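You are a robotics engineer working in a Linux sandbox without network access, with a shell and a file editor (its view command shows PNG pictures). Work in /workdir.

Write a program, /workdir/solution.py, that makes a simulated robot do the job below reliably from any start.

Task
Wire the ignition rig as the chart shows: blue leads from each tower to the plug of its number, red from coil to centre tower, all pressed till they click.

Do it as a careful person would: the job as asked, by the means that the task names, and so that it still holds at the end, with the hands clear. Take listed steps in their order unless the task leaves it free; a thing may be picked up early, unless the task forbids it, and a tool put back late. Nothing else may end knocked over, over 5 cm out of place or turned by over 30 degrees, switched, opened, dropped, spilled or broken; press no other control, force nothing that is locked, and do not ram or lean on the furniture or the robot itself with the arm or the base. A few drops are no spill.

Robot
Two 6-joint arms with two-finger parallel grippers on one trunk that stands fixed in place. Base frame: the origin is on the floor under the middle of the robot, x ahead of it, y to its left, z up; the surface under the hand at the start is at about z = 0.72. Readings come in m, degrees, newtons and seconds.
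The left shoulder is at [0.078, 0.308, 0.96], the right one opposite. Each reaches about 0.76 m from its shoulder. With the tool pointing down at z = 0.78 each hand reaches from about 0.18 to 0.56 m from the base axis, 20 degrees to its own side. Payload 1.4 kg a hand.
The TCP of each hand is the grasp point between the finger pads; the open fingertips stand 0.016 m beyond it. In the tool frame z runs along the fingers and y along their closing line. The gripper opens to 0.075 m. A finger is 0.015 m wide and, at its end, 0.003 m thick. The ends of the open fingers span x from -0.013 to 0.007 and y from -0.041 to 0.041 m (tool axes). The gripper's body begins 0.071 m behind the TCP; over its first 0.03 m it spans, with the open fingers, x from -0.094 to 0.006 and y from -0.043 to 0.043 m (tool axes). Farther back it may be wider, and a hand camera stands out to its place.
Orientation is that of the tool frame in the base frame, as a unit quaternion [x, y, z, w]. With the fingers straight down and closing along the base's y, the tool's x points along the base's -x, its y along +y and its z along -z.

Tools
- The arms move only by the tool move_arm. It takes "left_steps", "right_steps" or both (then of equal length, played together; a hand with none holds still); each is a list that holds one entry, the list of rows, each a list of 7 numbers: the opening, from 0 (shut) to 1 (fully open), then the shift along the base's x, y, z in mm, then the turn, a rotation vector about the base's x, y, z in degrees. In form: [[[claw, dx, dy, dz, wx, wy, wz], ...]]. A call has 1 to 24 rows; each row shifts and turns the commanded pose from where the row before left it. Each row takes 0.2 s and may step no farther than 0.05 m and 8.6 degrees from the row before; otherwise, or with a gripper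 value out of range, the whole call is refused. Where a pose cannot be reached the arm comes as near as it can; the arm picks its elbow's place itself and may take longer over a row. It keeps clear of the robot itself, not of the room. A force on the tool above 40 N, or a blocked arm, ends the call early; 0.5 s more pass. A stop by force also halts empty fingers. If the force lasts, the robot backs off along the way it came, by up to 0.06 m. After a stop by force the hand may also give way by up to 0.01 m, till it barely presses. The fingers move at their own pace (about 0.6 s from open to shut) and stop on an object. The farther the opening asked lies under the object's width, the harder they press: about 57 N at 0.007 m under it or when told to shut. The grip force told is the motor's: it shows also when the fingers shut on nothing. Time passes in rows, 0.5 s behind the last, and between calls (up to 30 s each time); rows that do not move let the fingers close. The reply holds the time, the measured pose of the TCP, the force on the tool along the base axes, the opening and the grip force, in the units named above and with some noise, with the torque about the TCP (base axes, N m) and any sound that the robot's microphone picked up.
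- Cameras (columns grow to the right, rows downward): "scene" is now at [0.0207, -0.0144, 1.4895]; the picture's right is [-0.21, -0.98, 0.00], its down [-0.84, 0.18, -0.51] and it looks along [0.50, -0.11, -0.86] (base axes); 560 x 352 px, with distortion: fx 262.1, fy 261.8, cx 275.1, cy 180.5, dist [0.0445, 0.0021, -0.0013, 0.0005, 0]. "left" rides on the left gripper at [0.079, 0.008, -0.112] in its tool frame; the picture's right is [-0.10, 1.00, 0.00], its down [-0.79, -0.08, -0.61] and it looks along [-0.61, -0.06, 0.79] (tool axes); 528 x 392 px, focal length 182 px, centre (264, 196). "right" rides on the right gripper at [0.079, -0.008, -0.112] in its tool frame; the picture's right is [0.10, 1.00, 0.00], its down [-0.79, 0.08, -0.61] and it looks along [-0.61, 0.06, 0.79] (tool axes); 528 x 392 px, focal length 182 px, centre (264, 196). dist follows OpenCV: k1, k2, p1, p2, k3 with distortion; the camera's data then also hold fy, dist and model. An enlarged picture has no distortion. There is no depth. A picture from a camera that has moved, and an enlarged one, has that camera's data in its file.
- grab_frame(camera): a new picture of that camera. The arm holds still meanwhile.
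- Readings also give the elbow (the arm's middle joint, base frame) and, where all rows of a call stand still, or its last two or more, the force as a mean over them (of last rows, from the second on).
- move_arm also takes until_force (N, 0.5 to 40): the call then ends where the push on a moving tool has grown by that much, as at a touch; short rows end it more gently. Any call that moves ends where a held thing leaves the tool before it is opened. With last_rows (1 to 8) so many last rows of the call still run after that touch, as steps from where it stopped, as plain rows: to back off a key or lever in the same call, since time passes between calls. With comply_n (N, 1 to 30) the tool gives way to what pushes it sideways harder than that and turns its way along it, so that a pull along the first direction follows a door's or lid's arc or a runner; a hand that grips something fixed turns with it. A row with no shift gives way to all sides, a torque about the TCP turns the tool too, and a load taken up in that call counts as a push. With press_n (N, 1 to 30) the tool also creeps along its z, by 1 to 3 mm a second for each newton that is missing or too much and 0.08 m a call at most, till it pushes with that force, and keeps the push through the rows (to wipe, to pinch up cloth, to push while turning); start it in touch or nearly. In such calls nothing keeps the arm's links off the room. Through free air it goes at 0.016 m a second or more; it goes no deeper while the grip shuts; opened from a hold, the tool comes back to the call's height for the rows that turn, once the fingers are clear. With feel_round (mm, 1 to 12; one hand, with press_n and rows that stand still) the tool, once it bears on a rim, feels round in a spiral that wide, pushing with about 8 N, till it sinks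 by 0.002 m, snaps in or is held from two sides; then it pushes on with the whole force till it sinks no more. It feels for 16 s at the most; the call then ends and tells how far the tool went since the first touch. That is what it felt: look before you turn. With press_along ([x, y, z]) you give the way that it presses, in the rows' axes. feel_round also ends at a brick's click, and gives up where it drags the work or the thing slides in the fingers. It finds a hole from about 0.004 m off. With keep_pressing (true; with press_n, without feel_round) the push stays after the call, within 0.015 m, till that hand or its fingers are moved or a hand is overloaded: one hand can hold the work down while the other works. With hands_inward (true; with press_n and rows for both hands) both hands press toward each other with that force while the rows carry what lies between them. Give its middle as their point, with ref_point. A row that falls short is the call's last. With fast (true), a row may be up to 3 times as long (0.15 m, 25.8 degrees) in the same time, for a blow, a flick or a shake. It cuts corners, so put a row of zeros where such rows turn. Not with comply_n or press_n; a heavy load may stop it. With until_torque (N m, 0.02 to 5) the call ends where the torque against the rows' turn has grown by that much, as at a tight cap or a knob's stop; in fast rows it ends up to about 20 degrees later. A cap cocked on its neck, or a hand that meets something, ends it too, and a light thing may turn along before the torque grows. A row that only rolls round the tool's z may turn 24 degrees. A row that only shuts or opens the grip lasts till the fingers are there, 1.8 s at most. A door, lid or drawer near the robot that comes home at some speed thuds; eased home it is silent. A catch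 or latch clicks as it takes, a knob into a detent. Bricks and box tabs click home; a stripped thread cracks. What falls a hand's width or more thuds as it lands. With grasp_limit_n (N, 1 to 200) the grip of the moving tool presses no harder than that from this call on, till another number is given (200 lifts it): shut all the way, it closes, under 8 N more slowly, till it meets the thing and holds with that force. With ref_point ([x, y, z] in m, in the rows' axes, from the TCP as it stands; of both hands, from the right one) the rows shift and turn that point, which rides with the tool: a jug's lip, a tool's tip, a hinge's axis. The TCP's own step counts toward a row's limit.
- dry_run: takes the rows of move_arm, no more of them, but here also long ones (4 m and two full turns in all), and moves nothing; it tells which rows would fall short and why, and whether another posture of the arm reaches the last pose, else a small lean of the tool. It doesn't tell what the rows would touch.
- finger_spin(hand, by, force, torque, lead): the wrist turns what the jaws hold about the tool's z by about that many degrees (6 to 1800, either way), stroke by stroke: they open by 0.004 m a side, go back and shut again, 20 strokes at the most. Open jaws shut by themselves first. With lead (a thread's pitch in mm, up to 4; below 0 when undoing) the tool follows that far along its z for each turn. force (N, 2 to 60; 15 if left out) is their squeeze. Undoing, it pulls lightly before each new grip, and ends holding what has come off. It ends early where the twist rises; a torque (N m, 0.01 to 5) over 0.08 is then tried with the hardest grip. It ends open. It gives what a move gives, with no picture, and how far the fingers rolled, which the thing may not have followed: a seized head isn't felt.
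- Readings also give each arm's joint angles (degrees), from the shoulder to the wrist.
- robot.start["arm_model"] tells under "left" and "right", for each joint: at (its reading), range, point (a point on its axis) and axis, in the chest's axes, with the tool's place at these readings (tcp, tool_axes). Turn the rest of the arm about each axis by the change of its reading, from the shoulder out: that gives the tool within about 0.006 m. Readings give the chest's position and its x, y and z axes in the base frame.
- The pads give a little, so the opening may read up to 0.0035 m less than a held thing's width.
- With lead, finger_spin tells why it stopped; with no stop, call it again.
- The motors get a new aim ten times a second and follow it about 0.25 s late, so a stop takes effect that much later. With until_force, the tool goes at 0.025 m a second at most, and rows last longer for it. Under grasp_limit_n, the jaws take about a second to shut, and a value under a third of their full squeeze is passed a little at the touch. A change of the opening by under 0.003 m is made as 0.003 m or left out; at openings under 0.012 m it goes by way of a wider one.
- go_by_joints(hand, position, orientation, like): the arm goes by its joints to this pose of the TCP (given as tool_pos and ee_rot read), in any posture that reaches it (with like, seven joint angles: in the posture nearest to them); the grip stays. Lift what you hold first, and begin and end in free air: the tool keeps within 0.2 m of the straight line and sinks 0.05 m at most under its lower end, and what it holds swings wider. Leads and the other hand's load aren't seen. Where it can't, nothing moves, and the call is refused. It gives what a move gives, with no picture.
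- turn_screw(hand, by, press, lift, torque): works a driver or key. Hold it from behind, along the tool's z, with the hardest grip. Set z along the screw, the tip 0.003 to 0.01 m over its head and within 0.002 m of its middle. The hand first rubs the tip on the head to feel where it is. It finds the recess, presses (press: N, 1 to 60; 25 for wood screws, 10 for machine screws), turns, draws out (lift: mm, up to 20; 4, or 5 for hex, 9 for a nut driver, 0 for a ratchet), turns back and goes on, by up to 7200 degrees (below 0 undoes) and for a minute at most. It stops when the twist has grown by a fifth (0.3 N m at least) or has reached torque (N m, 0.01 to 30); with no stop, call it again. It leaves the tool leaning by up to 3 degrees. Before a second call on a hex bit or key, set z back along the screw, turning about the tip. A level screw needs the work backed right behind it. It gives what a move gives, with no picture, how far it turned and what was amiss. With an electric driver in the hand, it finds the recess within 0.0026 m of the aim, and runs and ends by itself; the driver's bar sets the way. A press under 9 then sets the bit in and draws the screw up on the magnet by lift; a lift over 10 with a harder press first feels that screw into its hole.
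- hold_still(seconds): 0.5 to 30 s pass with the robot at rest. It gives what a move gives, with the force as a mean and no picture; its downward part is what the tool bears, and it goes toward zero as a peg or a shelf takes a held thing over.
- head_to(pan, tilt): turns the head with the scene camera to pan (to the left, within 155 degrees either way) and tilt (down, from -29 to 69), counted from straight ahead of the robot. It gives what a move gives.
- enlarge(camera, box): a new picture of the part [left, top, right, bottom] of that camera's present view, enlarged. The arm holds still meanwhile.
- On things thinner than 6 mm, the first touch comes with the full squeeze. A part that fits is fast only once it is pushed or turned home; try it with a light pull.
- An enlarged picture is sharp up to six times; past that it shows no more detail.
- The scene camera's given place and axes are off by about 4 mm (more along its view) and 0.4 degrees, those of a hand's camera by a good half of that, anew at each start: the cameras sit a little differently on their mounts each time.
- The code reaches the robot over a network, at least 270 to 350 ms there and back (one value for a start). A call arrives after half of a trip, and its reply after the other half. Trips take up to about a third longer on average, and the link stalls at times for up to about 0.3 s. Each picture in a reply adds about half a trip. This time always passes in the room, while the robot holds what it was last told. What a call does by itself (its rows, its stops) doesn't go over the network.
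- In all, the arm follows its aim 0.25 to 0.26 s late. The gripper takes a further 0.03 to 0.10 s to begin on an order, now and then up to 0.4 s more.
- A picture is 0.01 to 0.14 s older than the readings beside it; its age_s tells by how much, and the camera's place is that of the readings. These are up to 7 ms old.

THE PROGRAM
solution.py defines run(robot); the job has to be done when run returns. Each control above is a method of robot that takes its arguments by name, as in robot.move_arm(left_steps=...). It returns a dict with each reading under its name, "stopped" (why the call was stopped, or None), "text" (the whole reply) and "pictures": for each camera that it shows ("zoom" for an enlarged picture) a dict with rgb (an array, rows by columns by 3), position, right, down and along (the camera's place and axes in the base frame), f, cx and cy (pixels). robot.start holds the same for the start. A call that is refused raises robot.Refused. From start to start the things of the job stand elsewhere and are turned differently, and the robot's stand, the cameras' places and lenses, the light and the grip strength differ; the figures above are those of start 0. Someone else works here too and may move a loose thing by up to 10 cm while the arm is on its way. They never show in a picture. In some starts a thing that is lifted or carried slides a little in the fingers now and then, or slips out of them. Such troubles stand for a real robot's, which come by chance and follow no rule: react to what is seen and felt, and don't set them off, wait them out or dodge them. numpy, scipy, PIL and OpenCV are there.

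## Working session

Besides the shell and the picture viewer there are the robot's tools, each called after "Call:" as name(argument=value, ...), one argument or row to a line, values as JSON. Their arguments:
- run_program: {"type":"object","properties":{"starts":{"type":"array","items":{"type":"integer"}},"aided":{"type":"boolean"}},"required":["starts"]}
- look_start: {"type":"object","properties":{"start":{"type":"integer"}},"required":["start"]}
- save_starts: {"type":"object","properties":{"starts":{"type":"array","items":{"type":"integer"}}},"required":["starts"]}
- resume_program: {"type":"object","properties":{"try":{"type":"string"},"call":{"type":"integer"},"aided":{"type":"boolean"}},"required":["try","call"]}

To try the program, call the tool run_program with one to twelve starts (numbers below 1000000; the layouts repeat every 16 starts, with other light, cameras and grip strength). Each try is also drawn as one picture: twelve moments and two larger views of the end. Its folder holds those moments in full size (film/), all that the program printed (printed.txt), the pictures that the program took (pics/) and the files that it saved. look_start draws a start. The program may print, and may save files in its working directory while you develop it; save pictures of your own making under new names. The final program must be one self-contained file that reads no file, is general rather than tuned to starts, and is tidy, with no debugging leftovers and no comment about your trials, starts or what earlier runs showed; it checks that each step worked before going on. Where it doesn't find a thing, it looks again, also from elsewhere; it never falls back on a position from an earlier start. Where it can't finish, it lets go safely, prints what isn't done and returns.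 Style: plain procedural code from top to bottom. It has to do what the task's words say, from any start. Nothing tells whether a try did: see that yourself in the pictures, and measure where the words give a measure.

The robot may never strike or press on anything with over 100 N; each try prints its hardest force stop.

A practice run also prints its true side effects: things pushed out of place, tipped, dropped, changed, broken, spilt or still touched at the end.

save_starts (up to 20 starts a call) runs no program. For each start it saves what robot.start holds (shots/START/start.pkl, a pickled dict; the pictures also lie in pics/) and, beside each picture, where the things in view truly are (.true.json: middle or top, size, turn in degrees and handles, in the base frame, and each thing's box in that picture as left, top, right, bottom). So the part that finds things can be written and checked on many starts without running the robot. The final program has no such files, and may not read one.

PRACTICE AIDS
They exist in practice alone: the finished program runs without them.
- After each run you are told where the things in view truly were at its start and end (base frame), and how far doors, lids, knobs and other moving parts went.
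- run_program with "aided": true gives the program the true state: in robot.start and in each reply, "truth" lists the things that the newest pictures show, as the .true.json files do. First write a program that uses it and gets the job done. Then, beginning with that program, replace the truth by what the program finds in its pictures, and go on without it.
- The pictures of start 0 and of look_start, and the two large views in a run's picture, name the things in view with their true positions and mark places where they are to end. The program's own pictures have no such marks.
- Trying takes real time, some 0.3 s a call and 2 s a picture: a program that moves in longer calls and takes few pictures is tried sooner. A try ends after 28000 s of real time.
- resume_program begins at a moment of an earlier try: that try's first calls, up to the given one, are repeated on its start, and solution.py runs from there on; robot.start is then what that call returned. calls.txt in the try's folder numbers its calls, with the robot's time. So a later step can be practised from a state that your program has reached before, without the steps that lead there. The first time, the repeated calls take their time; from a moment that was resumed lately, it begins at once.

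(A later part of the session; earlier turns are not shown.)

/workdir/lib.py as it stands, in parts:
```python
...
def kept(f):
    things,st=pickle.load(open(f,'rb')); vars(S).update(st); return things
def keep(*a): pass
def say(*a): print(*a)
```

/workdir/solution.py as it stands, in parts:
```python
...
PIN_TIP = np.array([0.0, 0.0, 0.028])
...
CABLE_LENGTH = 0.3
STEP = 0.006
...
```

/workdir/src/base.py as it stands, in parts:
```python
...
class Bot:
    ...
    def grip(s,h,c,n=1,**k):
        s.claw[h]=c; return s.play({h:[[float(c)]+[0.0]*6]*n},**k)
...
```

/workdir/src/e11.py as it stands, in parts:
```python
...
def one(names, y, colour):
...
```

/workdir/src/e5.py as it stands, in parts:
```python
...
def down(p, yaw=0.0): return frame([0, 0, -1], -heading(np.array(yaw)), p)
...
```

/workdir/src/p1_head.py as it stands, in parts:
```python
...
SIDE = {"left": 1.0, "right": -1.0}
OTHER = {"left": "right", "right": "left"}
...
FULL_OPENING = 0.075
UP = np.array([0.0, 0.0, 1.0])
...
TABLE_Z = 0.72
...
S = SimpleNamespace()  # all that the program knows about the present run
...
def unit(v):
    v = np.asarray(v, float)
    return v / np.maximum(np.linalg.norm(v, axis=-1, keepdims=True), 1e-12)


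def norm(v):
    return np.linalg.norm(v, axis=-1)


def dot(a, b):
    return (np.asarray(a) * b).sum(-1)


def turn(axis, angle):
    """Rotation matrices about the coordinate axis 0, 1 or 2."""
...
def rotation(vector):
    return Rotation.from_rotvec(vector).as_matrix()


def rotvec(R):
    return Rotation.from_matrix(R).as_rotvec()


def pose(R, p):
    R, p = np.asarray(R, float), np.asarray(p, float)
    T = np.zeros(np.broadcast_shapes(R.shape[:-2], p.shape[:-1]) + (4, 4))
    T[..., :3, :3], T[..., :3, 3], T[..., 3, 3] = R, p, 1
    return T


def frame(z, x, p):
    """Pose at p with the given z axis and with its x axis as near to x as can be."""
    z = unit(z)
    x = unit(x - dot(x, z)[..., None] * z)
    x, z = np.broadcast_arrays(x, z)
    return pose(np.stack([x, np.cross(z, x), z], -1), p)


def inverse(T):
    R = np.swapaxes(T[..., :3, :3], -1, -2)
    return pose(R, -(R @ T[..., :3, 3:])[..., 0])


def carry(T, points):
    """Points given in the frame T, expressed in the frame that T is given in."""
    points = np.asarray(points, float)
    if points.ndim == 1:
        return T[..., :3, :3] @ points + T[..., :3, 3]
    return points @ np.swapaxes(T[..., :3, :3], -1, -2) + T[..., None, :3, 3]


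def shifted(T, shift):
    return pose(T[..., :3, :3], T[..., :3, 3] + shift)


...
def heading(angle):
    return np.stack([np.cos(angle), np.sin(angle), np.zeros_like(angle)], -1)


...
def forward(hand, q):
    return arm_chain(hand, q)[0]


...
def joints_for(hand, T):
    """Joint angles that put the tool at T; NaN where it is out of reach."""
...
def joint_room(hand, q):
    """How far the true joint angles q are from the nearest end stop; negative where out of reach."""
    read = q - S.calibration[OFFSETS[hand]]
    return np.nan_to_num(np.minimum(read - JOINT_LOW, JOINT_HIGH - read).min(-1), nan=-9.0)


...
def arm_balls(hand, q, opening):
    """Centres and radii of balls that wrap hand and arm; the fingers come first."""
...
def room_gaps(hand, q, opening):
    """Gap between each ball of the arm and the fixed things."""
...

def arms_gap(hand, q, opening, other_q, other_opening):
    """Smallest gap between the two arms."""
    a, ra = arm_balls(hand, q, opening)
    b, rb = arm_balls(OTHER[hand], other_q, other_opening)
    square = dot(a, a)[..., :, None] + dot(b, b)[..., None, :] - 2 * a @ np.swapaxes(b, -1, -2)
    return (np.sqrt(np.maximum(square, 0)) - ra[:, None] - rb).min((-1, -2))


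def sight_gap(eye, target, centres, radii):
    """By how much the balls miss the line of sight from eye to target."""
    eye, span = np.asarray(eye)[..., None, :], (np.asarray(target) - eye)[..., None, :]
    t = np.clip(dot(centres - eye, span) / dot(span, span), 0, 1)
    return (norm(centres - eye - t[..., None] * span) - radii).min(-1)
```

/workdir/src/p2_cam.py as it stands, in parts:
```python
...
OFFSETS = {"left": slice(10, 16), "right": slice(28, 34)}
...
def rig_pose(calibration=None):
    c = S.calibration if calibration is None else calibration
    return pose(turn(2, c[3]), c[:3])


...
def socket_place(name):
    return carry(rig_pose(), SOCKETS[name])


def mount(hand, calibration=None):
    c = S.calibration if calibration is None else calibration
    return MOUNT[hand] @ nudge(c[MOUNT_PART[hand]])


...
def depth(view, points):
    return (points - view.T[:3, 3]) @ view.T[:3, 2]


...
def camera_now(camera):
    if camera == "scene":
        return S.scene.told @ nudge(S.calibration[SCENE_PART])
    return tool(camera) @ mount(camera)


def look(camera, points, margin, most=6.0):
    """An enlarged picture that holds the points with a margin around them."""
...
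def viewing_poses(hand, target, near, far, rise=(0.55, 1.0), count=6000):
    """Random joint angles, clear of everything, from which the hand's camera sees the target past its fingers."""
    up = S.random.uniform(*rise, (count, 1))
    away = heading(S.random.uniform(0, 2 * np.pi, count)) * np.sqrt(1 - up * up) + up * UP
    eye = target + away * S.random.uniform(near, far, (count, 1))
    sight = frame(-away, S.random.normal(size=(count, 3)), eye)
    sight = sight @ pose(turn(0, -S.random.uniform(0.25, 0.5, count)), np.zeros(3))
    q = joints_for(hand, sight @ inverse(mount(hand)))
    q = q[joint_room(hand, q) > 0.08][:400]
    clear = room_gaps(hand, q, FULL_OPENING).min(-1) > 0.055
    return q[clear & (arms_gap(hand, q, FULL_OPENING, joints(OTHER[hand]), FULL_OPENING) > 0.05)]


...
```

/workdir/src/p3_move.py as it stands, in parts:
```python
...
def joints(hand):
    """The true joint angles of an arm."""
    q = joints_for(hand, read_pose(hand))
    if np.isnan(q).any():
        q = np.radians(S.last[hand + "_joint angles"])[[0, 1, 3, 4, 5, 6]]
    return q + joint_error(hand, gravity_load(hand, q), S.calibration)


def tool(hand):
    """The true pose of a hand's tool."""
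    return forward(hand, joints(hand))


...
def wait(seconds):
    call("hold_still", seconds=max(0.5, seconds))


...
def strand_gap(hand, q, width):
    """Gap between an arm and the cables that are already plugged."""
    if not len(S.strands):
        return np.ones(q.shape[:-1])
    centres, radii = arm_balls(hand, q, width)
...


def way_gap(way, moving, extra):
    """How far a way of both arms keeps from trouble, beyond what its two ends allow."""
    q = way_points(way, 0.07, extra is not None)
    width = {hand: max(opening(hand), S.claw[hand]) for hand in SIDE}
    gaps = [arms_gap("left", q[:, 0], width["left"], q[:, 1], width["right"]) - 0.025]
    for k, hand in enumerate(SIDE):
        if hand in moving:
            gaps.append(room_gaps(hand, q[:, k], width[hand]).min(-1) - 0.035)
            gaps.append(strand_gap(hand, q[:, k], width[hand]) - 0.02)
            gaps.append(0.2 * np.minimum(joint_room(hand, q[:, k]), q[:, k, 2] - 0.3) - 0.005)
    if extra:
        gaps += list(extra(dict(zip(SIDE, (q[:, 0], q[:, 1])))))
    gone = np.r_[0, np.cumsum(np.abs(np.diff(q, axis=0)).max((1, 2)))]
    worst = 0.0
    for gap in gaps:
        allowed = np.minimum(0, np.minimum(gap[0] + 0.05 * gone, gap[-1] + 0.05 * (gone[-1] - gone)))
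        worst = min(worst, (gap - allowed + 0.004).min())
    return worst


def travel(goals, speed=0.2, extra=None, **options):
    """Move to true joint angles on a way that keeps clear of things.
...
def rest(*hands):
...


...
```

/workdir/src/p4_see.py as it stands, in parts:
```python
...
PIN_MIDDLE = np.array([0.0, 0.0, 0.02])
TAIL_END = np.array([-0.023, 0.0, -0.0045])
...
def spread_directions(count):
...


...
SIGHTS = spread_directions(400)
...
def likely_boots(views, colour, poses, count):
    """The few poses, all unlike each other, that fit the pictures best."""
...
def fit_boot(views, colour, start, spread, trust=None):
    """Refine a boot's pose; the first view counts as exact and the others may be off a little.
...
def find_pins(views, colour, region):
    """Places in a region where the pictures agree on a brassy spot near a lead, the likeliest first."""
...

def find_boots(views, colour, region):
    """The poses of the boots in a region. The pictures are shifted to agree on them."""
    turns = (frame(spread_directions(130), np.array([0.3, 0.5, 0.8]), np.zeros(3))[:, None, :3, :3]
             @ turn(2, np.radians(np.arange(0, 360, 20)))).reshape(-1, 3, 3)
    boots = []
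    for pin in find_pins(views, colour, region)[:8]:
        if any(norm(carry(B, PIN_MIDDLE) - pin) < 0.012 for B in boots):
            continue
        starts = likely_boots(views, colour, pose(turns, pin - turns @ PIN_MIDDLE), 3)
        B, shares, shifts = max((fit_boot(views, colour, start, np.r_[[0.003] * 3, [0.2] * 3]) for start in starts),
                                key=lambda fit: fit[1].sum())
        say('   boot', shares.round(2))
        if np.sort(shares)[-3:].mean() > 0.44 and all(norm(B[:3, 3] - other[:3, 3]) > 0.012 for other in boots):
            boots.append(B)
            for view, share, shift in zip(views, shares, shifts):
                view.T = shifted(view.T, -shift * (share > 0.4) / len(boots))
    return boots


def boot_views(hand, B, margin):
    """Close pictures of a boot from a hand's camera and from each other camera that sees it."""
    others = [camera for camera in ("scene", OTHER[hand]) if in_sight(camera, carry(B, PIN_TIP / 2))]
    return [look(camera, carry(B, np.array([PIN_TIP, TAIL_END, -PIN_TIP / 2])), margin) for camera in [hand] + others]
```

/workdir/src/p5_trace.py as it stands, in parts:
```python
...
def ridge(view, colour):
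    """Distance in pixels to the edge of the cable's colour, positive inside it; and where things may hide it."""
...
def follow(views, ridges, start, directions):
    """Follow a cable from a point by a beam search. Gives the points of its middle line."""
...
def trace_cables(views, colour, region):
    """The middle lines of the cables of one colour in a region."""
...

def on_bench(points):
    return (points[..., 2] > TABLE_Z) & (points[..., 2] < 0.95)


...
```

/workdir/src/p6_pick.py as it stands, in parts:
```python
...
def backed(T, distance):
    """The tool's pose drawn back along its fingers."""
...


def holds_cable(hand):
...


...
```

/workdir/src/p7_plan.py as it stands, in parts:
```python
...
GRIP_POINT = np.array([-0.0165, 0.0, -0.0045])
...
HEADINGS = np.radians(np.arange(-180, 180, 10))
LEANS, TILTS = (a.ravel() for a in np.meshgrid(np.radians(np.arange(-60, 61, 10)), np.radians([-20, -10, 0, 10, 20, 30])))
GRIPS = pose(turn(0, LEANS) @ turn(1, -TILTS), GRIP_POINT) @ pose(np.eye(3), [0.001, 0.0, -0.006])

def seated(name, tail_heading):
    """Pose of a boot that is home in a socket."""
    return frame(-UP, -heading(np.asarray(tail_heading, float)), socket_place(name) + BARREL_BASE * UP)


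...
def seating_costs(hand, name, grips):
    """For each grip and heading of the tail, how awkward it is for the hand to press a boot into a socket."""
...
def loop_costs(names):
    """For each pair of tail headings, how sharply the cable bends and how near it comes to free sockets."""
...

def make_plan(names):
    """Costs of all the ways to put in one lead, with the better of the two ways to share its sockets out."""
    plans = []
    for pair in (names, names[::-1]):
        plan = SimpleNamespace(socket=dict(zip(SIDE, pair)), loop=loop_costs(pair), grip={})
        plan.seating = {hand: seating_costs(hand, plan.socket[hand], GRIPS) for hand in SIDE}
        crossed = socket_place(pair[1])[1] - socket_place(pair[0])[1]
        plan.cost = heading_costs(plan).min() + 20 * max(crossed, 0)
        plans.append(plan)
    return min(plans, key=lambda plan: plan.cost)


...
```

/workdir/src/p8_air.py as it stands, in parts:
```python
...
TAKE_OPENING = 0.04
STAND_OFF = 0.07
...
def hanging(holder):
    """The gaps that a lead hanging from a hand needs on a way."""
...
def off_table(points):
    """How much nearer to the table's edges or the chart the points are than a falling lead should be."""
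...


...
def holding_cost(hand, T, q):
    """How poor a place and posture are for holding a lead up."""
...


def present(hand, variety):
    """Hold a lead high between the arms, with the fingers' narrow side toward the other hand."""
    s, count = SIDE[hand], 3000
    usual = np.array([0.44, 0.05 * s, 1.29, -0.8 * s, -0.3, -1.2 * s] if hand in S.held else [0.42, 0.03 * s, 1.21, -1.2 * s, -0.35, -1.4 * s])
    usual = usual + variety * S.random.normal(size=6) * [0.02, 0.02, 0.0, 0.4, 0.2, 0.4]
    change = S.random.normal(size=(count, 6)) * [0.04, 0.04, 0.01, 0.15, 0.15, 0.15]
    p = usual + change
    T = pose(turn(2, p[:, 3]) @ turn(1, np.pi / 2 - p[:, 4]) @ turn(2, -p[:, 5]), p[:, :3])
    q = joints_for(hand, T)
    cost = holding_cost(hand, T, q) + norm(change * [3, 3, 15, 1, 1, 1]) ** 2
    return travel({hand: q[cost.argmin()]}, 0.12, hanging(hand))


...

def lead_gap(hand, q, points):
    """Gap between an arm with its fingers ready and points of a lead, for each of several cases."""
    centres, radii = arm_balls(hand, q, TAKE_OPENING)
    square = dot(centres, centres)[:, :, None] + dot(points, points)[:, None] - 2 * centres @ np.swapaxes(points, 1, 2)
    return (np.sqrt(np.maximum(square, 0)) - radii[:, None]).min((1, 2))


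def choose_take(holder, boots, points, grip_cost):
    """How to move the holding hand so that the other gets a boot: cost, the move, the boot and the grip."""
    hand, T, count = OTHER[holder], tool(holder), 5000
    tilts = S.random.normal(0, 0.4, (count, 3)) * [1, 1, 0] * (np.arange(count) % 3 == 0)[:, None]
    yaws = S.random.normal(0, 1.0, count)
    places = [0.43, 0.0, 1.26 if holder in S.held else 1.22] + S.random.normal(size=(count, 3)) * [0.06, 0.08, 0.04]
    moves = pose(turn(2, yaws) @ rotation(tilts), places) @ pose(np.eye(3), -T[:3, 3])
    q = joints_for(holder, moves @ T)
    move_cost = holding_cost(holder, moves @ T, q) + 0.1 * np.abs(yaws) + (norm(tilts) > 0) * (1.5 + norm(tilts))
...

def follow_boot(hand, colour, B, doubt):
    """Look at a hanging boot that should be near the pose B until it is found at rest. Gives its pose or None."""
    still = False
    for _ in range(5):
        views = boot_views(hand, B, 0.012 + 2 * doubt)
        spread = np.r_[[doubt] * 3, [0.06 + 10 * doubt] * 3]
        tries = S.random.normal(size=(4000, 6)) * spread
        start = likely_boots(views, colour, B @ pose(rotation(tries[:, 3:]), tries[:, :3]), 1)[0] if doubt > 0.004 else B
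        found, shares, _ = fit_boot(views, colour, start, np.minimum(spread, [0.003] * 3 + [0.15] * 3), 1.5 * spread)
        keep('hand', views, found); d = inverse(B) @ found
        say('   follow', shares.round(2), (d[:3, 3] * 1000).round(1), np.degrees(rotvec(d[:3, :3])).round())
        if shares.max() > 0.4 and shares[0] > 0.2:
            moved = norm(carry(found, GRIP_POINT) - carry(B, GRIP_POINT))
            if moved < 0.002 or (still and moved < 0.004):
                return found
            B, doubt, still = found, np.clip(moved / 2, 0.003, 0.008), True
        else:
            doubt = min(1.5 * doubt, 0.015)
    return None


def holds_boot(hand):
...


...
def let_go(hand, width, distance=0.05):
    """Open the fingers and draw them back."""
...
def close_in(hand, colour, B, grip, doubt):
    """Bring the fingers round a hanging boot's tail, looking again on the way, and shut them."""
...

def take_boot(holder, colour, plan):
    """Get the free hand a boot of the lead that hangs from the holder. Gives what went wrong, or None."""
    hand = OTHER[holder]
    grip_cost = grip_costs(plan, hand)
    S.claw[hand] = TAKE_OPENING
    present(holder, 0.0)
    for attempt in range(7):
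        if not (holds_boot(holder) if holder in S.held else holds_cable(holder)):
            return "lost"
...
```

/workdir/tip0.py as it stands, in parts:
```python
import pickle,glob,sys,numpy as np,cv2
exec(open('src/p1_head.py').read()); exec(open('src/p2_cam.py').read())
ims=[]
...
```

View /workdir/v/a.png

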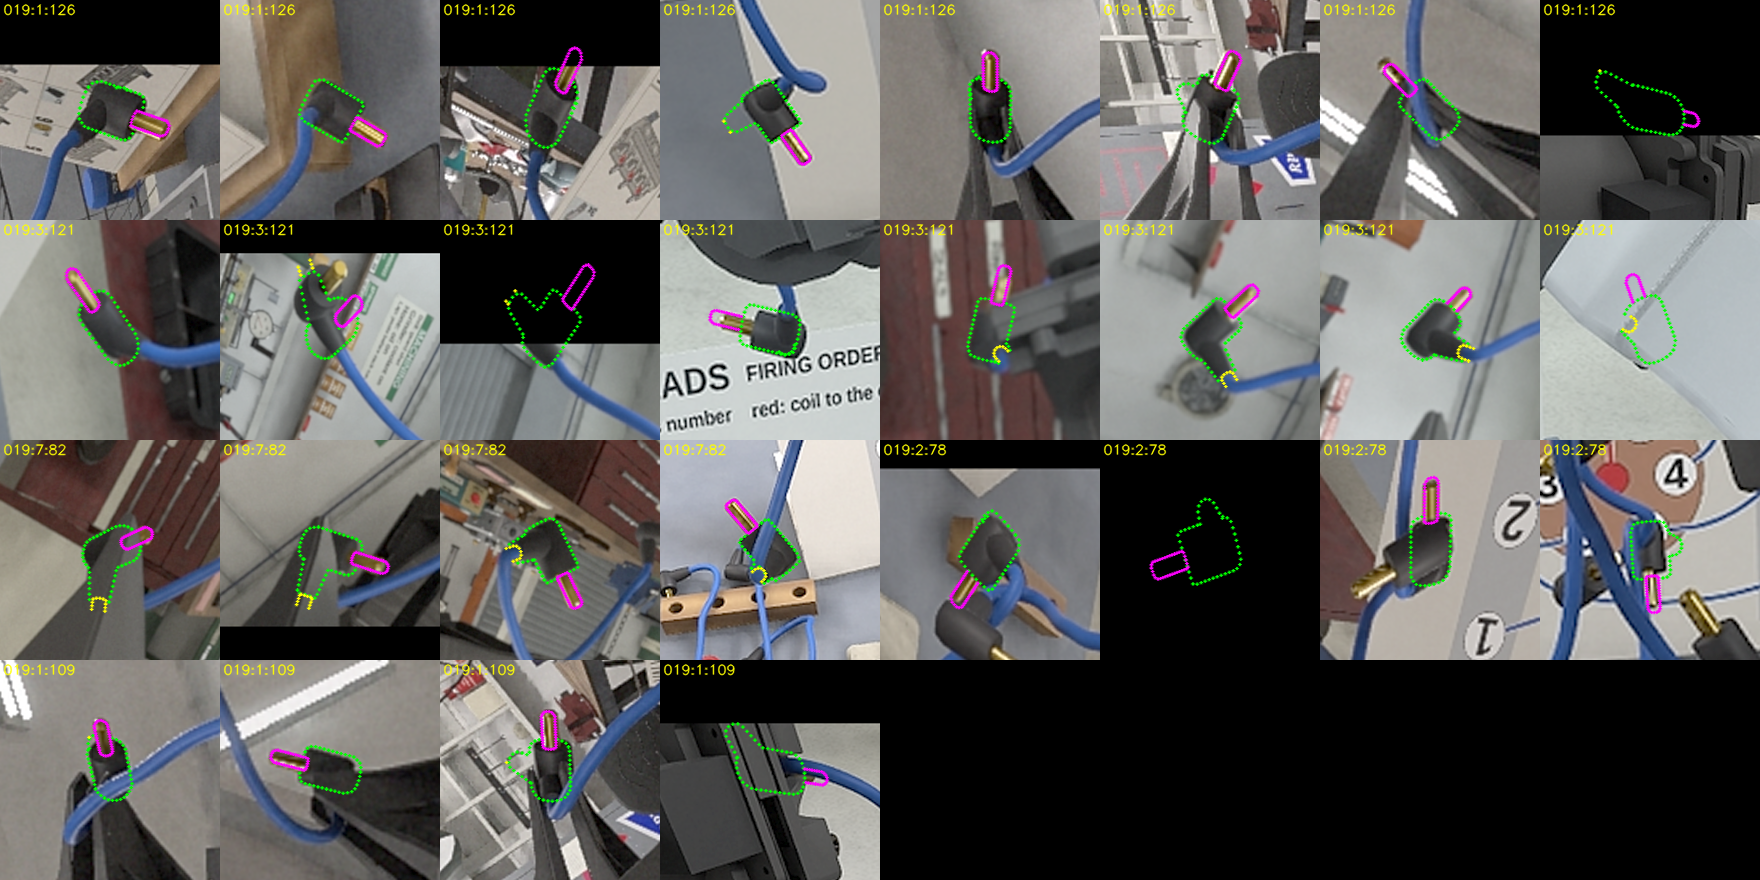

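```bash
cd /workdir && python3 - <<'EOF'
p=open('/workdir/src/p4_see.py').read()
a=p.index('\n\ndef find_boots'); b=p.index('\n\ndef boot_views')
p=p[:a]+p[b:]
open('/workdir/src/p4_see.py','w').write(p)

p=open('/workdir/src/p5_trace.py').read()
p=p.replace('''def on_bench(points):''','''def trace_from_boot(views, ridges, B):
    """The cable that leaves a boot's tail."""
    return follow(views, ridges, carry(B, TAIL_END), SIGHTS[SIGHTS @ B[:3, 0] < -0.8])


def find_boots(views, colour, region):
    """The boots in a region, each with the cable that leaves it. The pictures are shifted to agree on them."""
    turns = (frame(spread_directions(130), np.array([0.3, 0.5, 0.8]), np.zeros(3))[:, None, :3, :3]
             @ turn(2, np.radians(np.arange(0, 360, 20)))).reshape(-1, 3, 3)
    ridges = [ridge(view, colour) for view in views]

    def fitted(start):
        B, shares, shifts = fit_boot(views, colour, start, np.array([0.003] * 3 + [0.2, 0.2, 0.3]))
        moved = [SimpleNamespace(**{**vars(view), "T": shifted(view.T, -shift)}) for view, shift in zip(views, shifts)]
        share = np.sort(shares)[-3:].mean()
        line = trace_from_boot(moved, ridges, B) if share > 0.35 else []
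        return SimpleNamespace(pose=B, line=line, share=share, shifts=shifts * (shares > 0.4)[:, None],
                               merit=share + 0.15 * min(len(line) / 10, 1))

    boots = []
    for pin in find_pins(views, colour, region)[:8]:
        if any(norm(carry(boot.pose, PIN_MIDDLE) - pin) < 0.015 for boot in boots):
            continue
        fits = [fitted(start) for start in likely_boots(views, colour, pose(turns, pin - turns @ PIN_MIDDLE), 2)]
        boot = max(fits, key=lambda fit: fit.merit)
        if boot.share > 0.33 and boot.merit < 0.85:
            fits += [fitted(boot.pose @ pose(turn(2, roll), np.zeros(3))) for roll in np.radians([60, 120, 180, 240, 300])]
            boot = max(fits, key=lambda fit: fit.merit)
        say('   boot %.2f %d' % (boot.share, len(boot.line)))
        if boot.share > 0.45 and len(boot.line) > 5 and all(norm(boot.pose[:3, 3] - other.pose[:3, 3]) > 0.012 for other in boots):
            boots.append(boot)
            for view, shift in zip(views, boot.shifts):
                view.T = shifted(view.T, -shift / len(boots))
    return boots


def on_bench(points):''')
open('/workdir/src/p5_trace.py','w').write(p)
EOF
cat > t23.py <<'EOF'
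from lib import *
import lib
lib.say=lambda *a:None
def region_of(h):
    top=tool(h)[:3,3]
    pin=carry(tool(h)@S.held[h],PIN_MIDDLE) if h in S.held else np.zeros(3)
    return lambda p:(norm(p[...,:2]-top[:2])<0.22)&(p[...,2]<top[2]+0.12)&(p[...,2]>0.88)&(norm(p-pin)>0.025)
for r in sys.argv[1:]:
  for d in sorted(glob.glob(f'runs/{r}*')):
    o=[]
    for f in sorted(glob.glob(d+'/keep*air.pkl')):
        V,h,c=kept(f)[:3]
        if len(V)<4: continue
        for v in V: v.scale=v.f/depth(v,tool(h)[:3,3]-0.1*UP)
        t=time.time()
        B=find_boots(V,c,region_of(h))
        o.append(f[-12:-8].lstrip('0')+':%s '%('H' if h in S.held else 'c')+'/'.join('%d(%.2f)'%(6*len(b.line)-6,b.share) for b in B))
    print(d[5:],' | '.join(o),'%.0fs'%(time.time()-t),flush=True)
EOF
python3 t23.py 018_ 019_
```

```text
018_start0 79:c 306(0.59) 6s
018_start1 78:c 180(0.77) 3s
018_start2 79:c 300(0.85)/78(0.71) 4s
018_start3 80:c 294(0.79) 4s
018_start4 79:c 60(0.46)/294(0.80) 4s
018_start5 82:c 282(0.68)/300(0.64)/162(0.75) 6s
018_start6 90:c 306(0.73)/306(0.84) 3s
018_start7 91:c 66(0.61)/120(0.74) 4s
019_start0 81:c 288(0.56)/288(0.67) | 89:c 288(0.59)/300(0.56) | 97:c 306(0.55)/288(0.58) | 106:c 294(0.76)/306(0.51) | 115:c 300(0.62)/288(0.52) | 123:c 300(0.66)/294(0.67) | 132:c 288(0.64)/306(0.65) 7s
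019_start1 77:c 288(0.78)/288(0.77) | 109:H 306(0.73) | 118:H 288(0.71) | 126:H 306(0.84) | 134:H 300(0.89) | 143:H 186(0.64) | 154:H 156(0.53) 4s
019_start2 78:c 294(0.63)/294(0.81)/282(0.76)/276(0.58)/288(0.60) 7s
019_start3 80:c 300(0.80)/294(0.58) | 88:c 168(0.75)/294(0.62) | 96:c 294(0.76)/294(0.73) | 121:c 126(0.78)/102(0.48) | 129:c 288(0.87)/300(0.60) | 137:c 294(0.73)/162(0.79) | 165:H 276(0.80) 4s
019_start4 76:c 300(0.85)/300(0.73) | 102:H 246(0.75) | 110:H 294(0.85) | 118:H 204(0.80) | 126:H 294(0.77) | 134:H 306(0.76) | 142:H 300(0.81) | 150:H 216(0.67) 5s
019_start7 82:c 168(0.59)/264(0.57) | 110:H  | 119:H  | 127:H  | 135:H  | 143:H  | 152:H  | 160:H  3s
```

```bash
cd /workdir && python3 - <<'EOF'
p=open('src/p7_plan.py').read()
a=p.index('def make_plan')
p=p[:a]+'''def make_plan(names, colour):
    """Costs of all the ways to put in one lead, for both ways to share its sockets out between the hands."""
    plan = SimpleNamespace(names=names, colour=colour, shares=[dict(zip(SIDE, pair)) for pair in (names, names[::-1])])
    leftward = socket_place(names[1])[1] - socket_place(names[0])[1]
    loop = loop_costs(names)
    plan.loop = np.array([loop + 10 * max(leftward, 0), loop.T + 10 * max(-leftward, 0)])
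    plan.seating = {hand: np.array([seating_costs(hand, share[hand], GRIPS) for share in plan.shares]) for hand in SIDE}
    plan.failed = {name: np.zeros(len(HEADINGS)) for name in names}
    return plan


def off_heading(angle):
    """How far each of the headings is from an angle."""
    return np.abs((HEADINGS - angle + np.pi) % (2 * np.pi) - np.pi)


def tail_heading(B):
    return np.arctan2(-B[1, 0], -B[0, 0])


def hand_costs(plan, hand):
    """For each share and heading of the tail, the cost of a hand's part: with its grip, or else with the best one."""
    costs = []
    for share, seating in zip(plan.shares, plan.seating[hand]):
        name = share[hand]
        if name in S.plugged:
            costs.append(99.0 * ((off_heading(tail_heading(S.plugged[name])) > 0.1) | (hand in S.held)))
        else:
            costs.append(plan.failed[name] + (seating_costs(hand, name, inverse(S.held[hand])[None]) if hand in S.held else seating).min(0))
    return np.array(costs)


def heading_costs(plan):
    """Cost for each share and each pair of tail headings (left, right)."""
    return plan.loop + hand_costs(plan, "left")[:, :, None] + hand_costs(plan, "right")[:, None]


def grip_costs(plan, hand):
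    """Cost of the best way to go on after each of the grips that a free hand may take."""
    others = heading_costs(plan).min(2 if hand == "left" else 1) - plan.seating[hand].min(1)
    cost = (plan.seating[hand] + others[:, None]).min((0, 2)).reshape(len(set(TILTS)), -1)
    return (0.5 * cost + 0.5 * ndimage.uniform_filter(np.minimum(cost, cost.min() + 5), 3, mode="nearest")).ravel() + TILTS ** 2
'''
p=p.replace("def seated(name, tail_heading):","def seated(name, angle):").replace("-heading(np.asarray(tail_heading, float))","-heading(np.asarray(angle, float))")
p=p.replace('"""Pose of a boot that is home in a socket."""','"""Pose of a boot that is home in a socket, with its tail heading that way."""')
open('src/p7_plan.py','w').write(p)

p=open('src/p1_head.py').read()
a=p.index('def arms_gap'); b=p.index('def sight_gap')
p=p[:a]+'''def arms_gap(hand, q, opening, other_q, other_opening):
    """Smallest gap between the two arms, both where they are and where the robot reads them to be."""
    gaps = []
    for part in (0, 1):
        a, ra = arm_balls(hand, q - part * S.calibration[OFFSETS[hand]], opening)
        b, rb = arm_balls(OTHER[hand], other_q - part * S.calibration[OFFSETS[OTHER[hand]]], other_opening)
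        square = dot(a, a)[..., :, None] + dot(b, b)[..., None, :] - 2 * a @ np.swapaxes(b, -1, -2)
        gaps.append((np.sqrt(np.maximum(square, 0)) - ra[:, None] - rb).min((-1, -2)))
    return np.minimum(*gaps)


'''+p[b:]
open('src/p1_head.py','w').write(p)

p=open('src/p3_move.py').read()
p=p.replace('''gaps = [arms_gap("left", q[:, 0], width["left"], q[:, 1], width["right"]) - 0.025]''','''gaps = [1.5 * (arms_gap("left", q[:, 0], width["left"], q[:, 1], width["right"]) - 0.03)]''')
open('src/p3_move.py','w').write(p)

p=open('src/p2_cam.py').read()
p=p.replace("-S.random.uniform(0.25, 0.5, count)","-S.random.uniform(0.38, 0.52, count)")
open('src/p2_cam.py','w').write(p)

p=open('src/p8_air.py').read()
a=p.index('def present'); b=p.index('def lead_gap')
p=p[:a]+'''def holding_poses(hand, count):
    """Random poses in which a hand holds a lead up between the arms and leaves room for the other hand."""
    s = SIDE[hand]
    yaw, pitch = s * S.random.uniform(-1.7, 0.2, count), S.random.uniform(0.0, 1.0, count)
    R = turn(2, yaw) @ turn(1, np.pi / 2 + pitch) @ turn(2, S.random.uniform(-2.0, 2.0, count))
    T = pose(R, [0.43, 0.03 * s, 1.25 if hand in S.held else 1.21] + S.random.normal(size=(count, 3)) * [0.05, 0.06, 0.03])
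    q = joints_for(hand, T)
    cost = holding_cost(hand, T, q) + 12 * np.maximum((1.27 if hand in S.held else 1.2) - T[:, 2, 3], 0)
    if hand in S.held:  # a cable that leaves the tail upward may fall across the gripper
        cost = cost + 4 * np.maximum(-(T @ S.held[hand])[:, 2, 0] - 0.2, 0) + 2 * np.maximum(0.25 - pitch, 0)
    else:
        cost = cost + 3 * np.maximum(np.abs(R[:, 2, 0]) - 0.15, 0) + 0.5 * np.abs(yaw + 1.1 * s) + np.abs(pitch - 0.35)
    return T[cost < 3], q[cost < 3], cost[cost < 3]


def present(hand, lower_side=None):
    """Hold a lead up, with the given direction of the tool pointing down as far as it can, or else in any new way."""
    T, q, cost = holding_poses(hand, 6000)
    if lower_side is None:
        cost = cost + 1.5 * np.cos(norm(rotvec(T[:, :3, :3] @ tool(hand)[:3, :3].T))) + 0.5 * S.random.normal(size=6) @ q.T
    else:
        cost = cost + 2 * T[:, 2, :3] @ lower_side + 0.5 * np.abs(q[:, 4] - np.pi / 2)
    return len(q) and travel({hand: q[cost.argmin()]}, 0.12, hanging(hand))


def views_of_lead(holder, middle):
    """Pictures of a hanging lead from the free hand's camera, at places far apart, and from the scene camera."""
    hand = OTHER[holder]
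    S.claw[hand] = FULL_OPENING
    ends = middle + 0.13 * np.vstack([np.eye(3), -np.eye(3)])
    options = viewing_poses(hand, middle, 0.34, 0.44, (-0.3, 0.5), 14000)
    options = options[sight_gap(middle + 0.05 * UP, middle - 0.15 * UP, *arm_balls(hand, options, FULL_OPENING)) > 0.15]
    eyes = (forward(hand, options) @ mount(hand))[:, :3, 3]
    hidden = sight_gap(eyes, middle, *arm_balls(holder, joints(holder), 0.01)) < 0.03
    sides = unit(eyes - middle)
    visited, views = [unit(camera_now("scene")[:3, 3] - middle)], []
    for _ in range(6):
        if len(views) == 3 or not len(options):
            break
        novelty = np.min([norm(sides - side) for side in visited], 0).clip(max=0.8)
        k = (novelty - 0.1 * norm(options - joints(hand)) - 0.4 * hidden).argmax()
        visited.append(sides[k])
        if travel({hand: options[k]}, extra=hanging(holder)):
            views.append(look(hand, ends, 0.04))
    return views[::-1] + [look("scene", ends, 0.04)]


def scan_lead(holder, colour):
    """Look at the hanging lead. Gives its free boots, points all over it, and whether other leads hang on it."""
    top = tool(holder)[:3, 3]
    held = tool(holder) @ S.held[holder] if holder in S.held else None
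    views = views_of_lead(holder, top - 0.07 * UP if held is None else carry(held, [-0.06, 0, 0]) - 0.13 * UP)
    keep('air', views, holder, colour)
    if len(views) < 3:
        return [], top[None], False

    def around(points):
        return (norm(points[..., :2] - top[:2]) < 0.22) & (points[..., 2] < top[2] + 0.12) & (points[..., 2] > 0.9)

    def free(points):
        return around(points) & (True if held is None else norm(points - carry(held, PIN_MIDDLE)) > 0.025)

    boots = find_boots(views, colour, free)
    lines = [boot.line for boot in boots] + trace_cables(views, colour, around)
    other_colour = "red" if colour == "blue" else "blue"
    tangled = len(boots) > (2 if held is None else 1) or any(len(boot.line) > 16 for boot in find_boots(views, other_colour, free))
    if held is not None:
        tangled |= any(norm(boot.line - carry(held, TAIL_END)).min() > CABLE_LENGTH - STEP * len(boot.line) + 0.05 for boot in boots)
    say('scan', [(round(b.share, 2), 6 * len(b.line) - 6) for b in boots], 'tangled' * int(tangled))
    pins = [carry(boot.pose, np.outer([-0.3, 0.3, 1], PIN_TIP)) for boot in boots]
    return [boot.pose for boot in boots], np.vstack([top] + lines + pins), tangled


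'''+p[b:]
a=p.index('def choose_take'); b=p.index('def follow_boot')
p=p[:a]+'''def hanging_twist(B):
    """The heading at which a cable would end up that leaves a boot's tail and bends straight down."""
    tail = -B[..., :3, 0]
    axis = np.cross(tail, -UP)
    pin = (rotation(unit(axis) * np.arccos(-tail[..., 2:].clip(-1, 1))) @ B[..., :3, 2:3])[..., 0]
    return np.arctan2(pin[..., 1], pin[..., 0])


def holder_moves(holder):
    """Ways to move the holding hand: joint angles, how the lead would move, the cost, and whether that is a guess."""
    T, count = tool(holder), 2500
    yaws = S.random.uniform(-2.2, 2.2, count)
    places = [0.43, 0.0, 1.27 if holder in S.held else 1.22] + S.random.normal(size=(count, 3)) * [0.06, 0.09, 0.045]
    level = pose(turn(2, yaws) @ T[:3, :3], places)
    q = joints_for(holder, level)
    cost = holding_cost(holder, level, q) + 0.1 * np.abs(yaws)
    usable = np.flatnonzero(cost < 3)[:450]
    tilted, tilted_q, tilted_cost = (part[:250] for part in holding_poses(holder, count))
    moves = tilted @ inverse(T)
    if holder in S.held:
        twist = hanging_twist(tilted @ S.held[holder]) - hanging_twist(T @ S.held[holder])
        root = carry(S.held[holder], [-0.07, 0, 0])
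        moves = pose(turn(2, twist), carry(tilted, root)) @ pose(np.eye(3), -carry(T, root))
    return (np.vstack([q[usable], tilted_q]), np.vstack([level[usable] @ inverse(T), moves]),
            np.r_[cost[usable], 0.5 * tilted_cost + 2.0 + norm(rotvec(moves[:, :3, :3] @ turn(2, 0.0))[:, :2])],
            np.arange(len(usable) + len(moves)) >= len(usable))


def choose_take(holder, boots, points, grip_cost):
    """The cheapest way for the free hand to get one of the boots, with a move of the holding hand."""
    hand = OTHER[holder]
    q, moves, move_cost, guessed = holder_moves(holder)
    grips = np.flatnonzero(grip_cost < grip_cost.min() + 5)
    best = SimpleNamespace(cost=np.inf)
    for B in boots:
        takes = moves[:, None] @ B @ GRIPS[grips]
        near, far = joints_for(hand, takes), joints_for(hand, backed(takes, STAND_OFF))
        room = np.minimum(np.minimum(joint_room(hand, near), joint_room(hand, far) + 0.08), np.nan_to_num(near[..., 2]) - 0.4)
        behind = -carry(inverse(B @ GRIPS[grips]), points.mean(0))[:, 2]
        cost = (move_cost[:, None] + grip_cost[grips] - grip_cost.min() + 30 * np.maximum(0.3 - room, 0) ** 2 + 99 * (room < 0.1)
                + 25 * np.maximum((0.97 if holder in S.held else 1.11) - takes[..., 2, 3], 0) + 10 * off_table(takes[..., :3, 3])
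                + 20 * np.maximum(behind - 0.02, 0) * (holder not in S.held))
        order = np.argsort(cost + S.random.uniform(0, 1.5, cost.shape), None)[:700]
        m, g = np.unravel_index(order[cost.ravel()[order] < 50], cost.shape)
        if not len(m):
            continue
        cost, others = cost[m, g], carry(moves[m], points[norm(points - carry(B, GRIP_POINT)) > 0.035])
        for postures in (near[m, g], far[m, g]):
            gap = np.minimum(arms_gap(hand, postures, TAKE_OPENING, q[m], 0.01), room_gaps(hand, postures, TAKE_OPENING).min(1))
            cost = cost + 60 * np.maximum(0.04 - gap, 0) + 99 * (gap < 0.018) + 100 * np.maximum(0.018 - lead_gap(hand, postures, others), 0)
        k = cost.argmin()
        if cost[k] < best.cost:
            best = SimpleNamespace(cost=cost[k], boot=B, grip=GRIPS[grips[g[k]]], guessed=guessed[m[k]],
                                   goals={holder: q[m[k]], hand: far[m[k], g[k]]})
    return best


'''+p[b:]
p=p.replace("norm(rotvec(moves[:, :3, :3] @ turn(2, 0.0))[:, :2])","2 * (1 - moves[:, 2, 2])")
a=p.index('def take_boot')
p=p[:a]+'''def take_boot(holder, plan):
    """Get the free hand a boot of the lead that hangs from the holder. Gives what went wrong, or None."""
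    hand = OTHER[holder]
    grip_cost = grip_costs(plan, hand)
    for attempt in range(8):
        if not (holds_boot(holder) if holder in S.held else holds_cable(holder)):
            return "lost"
        boots, points, tangled = scan_lead(holder, plan.colour)
        if tangled:
            return "tangled"
        take = choose_take(holder, boots, points, grip_cost)
        say('take cost %.1f' % take.cost, *([take.guessed, np.degrees(rotvec(take.grip[:3, :3])).round()] if take.cost < 99 else []))
        if take.cost > 4.5 + attempt:
            present(holder)
            continue
        if take.guessed:
            travel({holder: take.goals[holder]}, 0.12, hanging(holder))
            continue
        B, carried = inverse(tool(holder)) @ take.boot, carry(inverse(tool(holder)), points)
        S.claw[hand] = TAKE_OPENING
        if not travel(take.goals, 0.12, lambda q: [lead_gap(hand, q[hand], carry(forward(holder, q[holder]), carried)) - 0.04]):
            continue
        wait(1.5)
        if close_in(hand, plan.colour, tool(holder) @ B, take.grip, 0.008):
            say('plan cost %.1f %.1f' % (heading_costs(plan).min(), grip_cost.min()))
            if heading_costs(plan).min() < grip_cost.min() + take.cost + 2.5 + attempt:
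                if holder not in S.held:
                    rest_of_lead = carry(inverse(tool(hand)) @ tool(holder), carried.mean(0))
                    let_go(holder, TAKE_OPENING, STAND_OFF)
                    present(hand, unit(unit(rest_of_lead) - S.held[hand][:3, 0]))
                return None
        let_go(hand, TAKE_OPENING, STAND_OFF)
    return "no grip"


def lay_down(hand):
    """Lay the hanging lead out on the table beside the rig, and let go of it."""
    rest(OTHER[hand])
    count, y = 4000, 0.245 if hand == "left" else -0.23
    way = S.random.choice([-1, 1])
    spots = [0.05 + 0.07 * way, y, TABLE_Z + 0.045] + S.random.normal(size=(count, 3)) * [0.03, 0.01, 0]
    T = frame(S.random.normal(0, 0.45, (count, 3)) - UP, S.random.normal(size=(count, 3)), carry(rig_pose(), spots))
    high = shifted(T, rig_pose()[:3, :3] @ [-0.13 * way, 0, 0.27])
    q, above = joints_for(hand, T), joints_for(hand, high)
    room = np.minimum(np.minimum(joint_room(hand, q), joint_room(hand, above)), np.nan_to_num(q[:, 2]) - 0.35)
    q, above = q[room > 0.05][:500], above[room > 0.05][:500]
    if len(q):
        gap = np.minimum(room_gaps(hand, q, TAKE_OPENING).min(1), strand_gap(hand, q, TAKE_OPENING))
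        k = (0.3 * norm(above - joints(hand)) + 100 * np.maximum(0.025 - gap, 0)).argmin()
        travel({hand: above[k]}, 0.1, lambda q: ())
        travel({hand: q[k]}, 0.07, lambda q: ())
    let_go(hand, TAKE_OPENING, STAND_OFF)
    rest(hand)
'''
open('src/p8_air.py','w').write(p)
EOF
cat > t26.py <<'EOF'
from lib import *
import lib
lib.say=lambda *a:None
for r in sys.argv[1:]:
  for d in sorted(glob.glob(f'runs/{r}*')):
    o=[]
    for f in sorted(glob.glob(d+'/keep*air.pkl'))[:4]:
        V,h,c=kept(f)[:3]
        if len(V)<4: continue
        for v in V: v.scale=v.f/depth(v,tool(h)[:3,3]-0.1*UP)
        S.scene=V[-1]
        lib.views_of_lead=lambda *a:V
        n=S.random.integers(1,7)
        t=time.time()
        plan=make_plan(('tower %d'%n,'plug %d'%n),c); gc=grip_costs(plan,OTHER[h]); t1=time.time()
        boots,points,tangled=scan_lead(h,c); t2=time.time()
        tk=choose_take(h,boots,points,gc)
        o.append(f[-12:-8].lstrip('0')+':%s n%d g%.1f b%d%s '%('H' if h in S.held else 'c',n,gc.min(),len(boots),'T'*int(tangled))+('%.1f%s'%(tk.cost,'G'*int(tk.guessed)) if tk.cost<999 else '-'))
    print(d[5:],' | '.join(o),'%.0f+%.0f+%.0fs'%(t1-t,t2-t1,time.time()-t2),flush=True)
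EOF
python3 t26.py 018_ 019_
```

```text
018_start0 79:c n2 g1.5 b1 5.2G 0+7+0s
018_start1 78:c n5 g0.9 b1 0.0 0+6+0s
018_start2 79:c n2 g1.1 b2 0.0 0+4+0s
018_start3 80:c n2 g1.3 b1 0.0 0+5+0s
018_start4 79:c n2 g1.5 b2 1.1 0+7+0s
018_start5 82:c n5 g0.9 b3T 0.8 0+7+1s
018_start6 90:c n6 g1.4 b2 4.9G 0+3+0s
018_start7 91:c n3 g3.2 b2 0.1 0+6+0s
019_start0 81:c n4 g1.3 b2 5.1G | 89:c n6 g1.4 b2 5.3G | 97:c n2 g1.4 b2 2.1 | 106:c n6 g1.4 b2 4.9G 0+6+0s
019_start1 77:c n3 g2.7 b2 0.0 | 109:H n1 g4.2 b1 1.7 | 118:H n1 g4.2 b1 2.5 | 126:H n1 g4.2 b1 2.8G 0+5+0s
019_start2 78:c n1 g0.9 b5T 1.6 0+7+1s
019_start3 80:c n3 g2.4 b2 1.1 | 88:c n5 g0.9 b2 1.6 | 96:c n5 g0.9 b2 1.6 | 121:c n1 g0.9 b2 2.4 0+6+0s
019_start4 76:c n3 g2.2 b2 1.9 | 102:H n4 g6.0 b1 8.6G | 110:H n4 g6.0 b1 6.9G | 118:H n2 g2.2 b1 5.4G 0+4+0s
019_start7 82:c n1 g1.3 b2 1.4 | 110:H n1 g1.1 b0 - | 119:H n2 g4.4 b0 - | 127:H n4 g1.8 b0 - 0+6+0s
```

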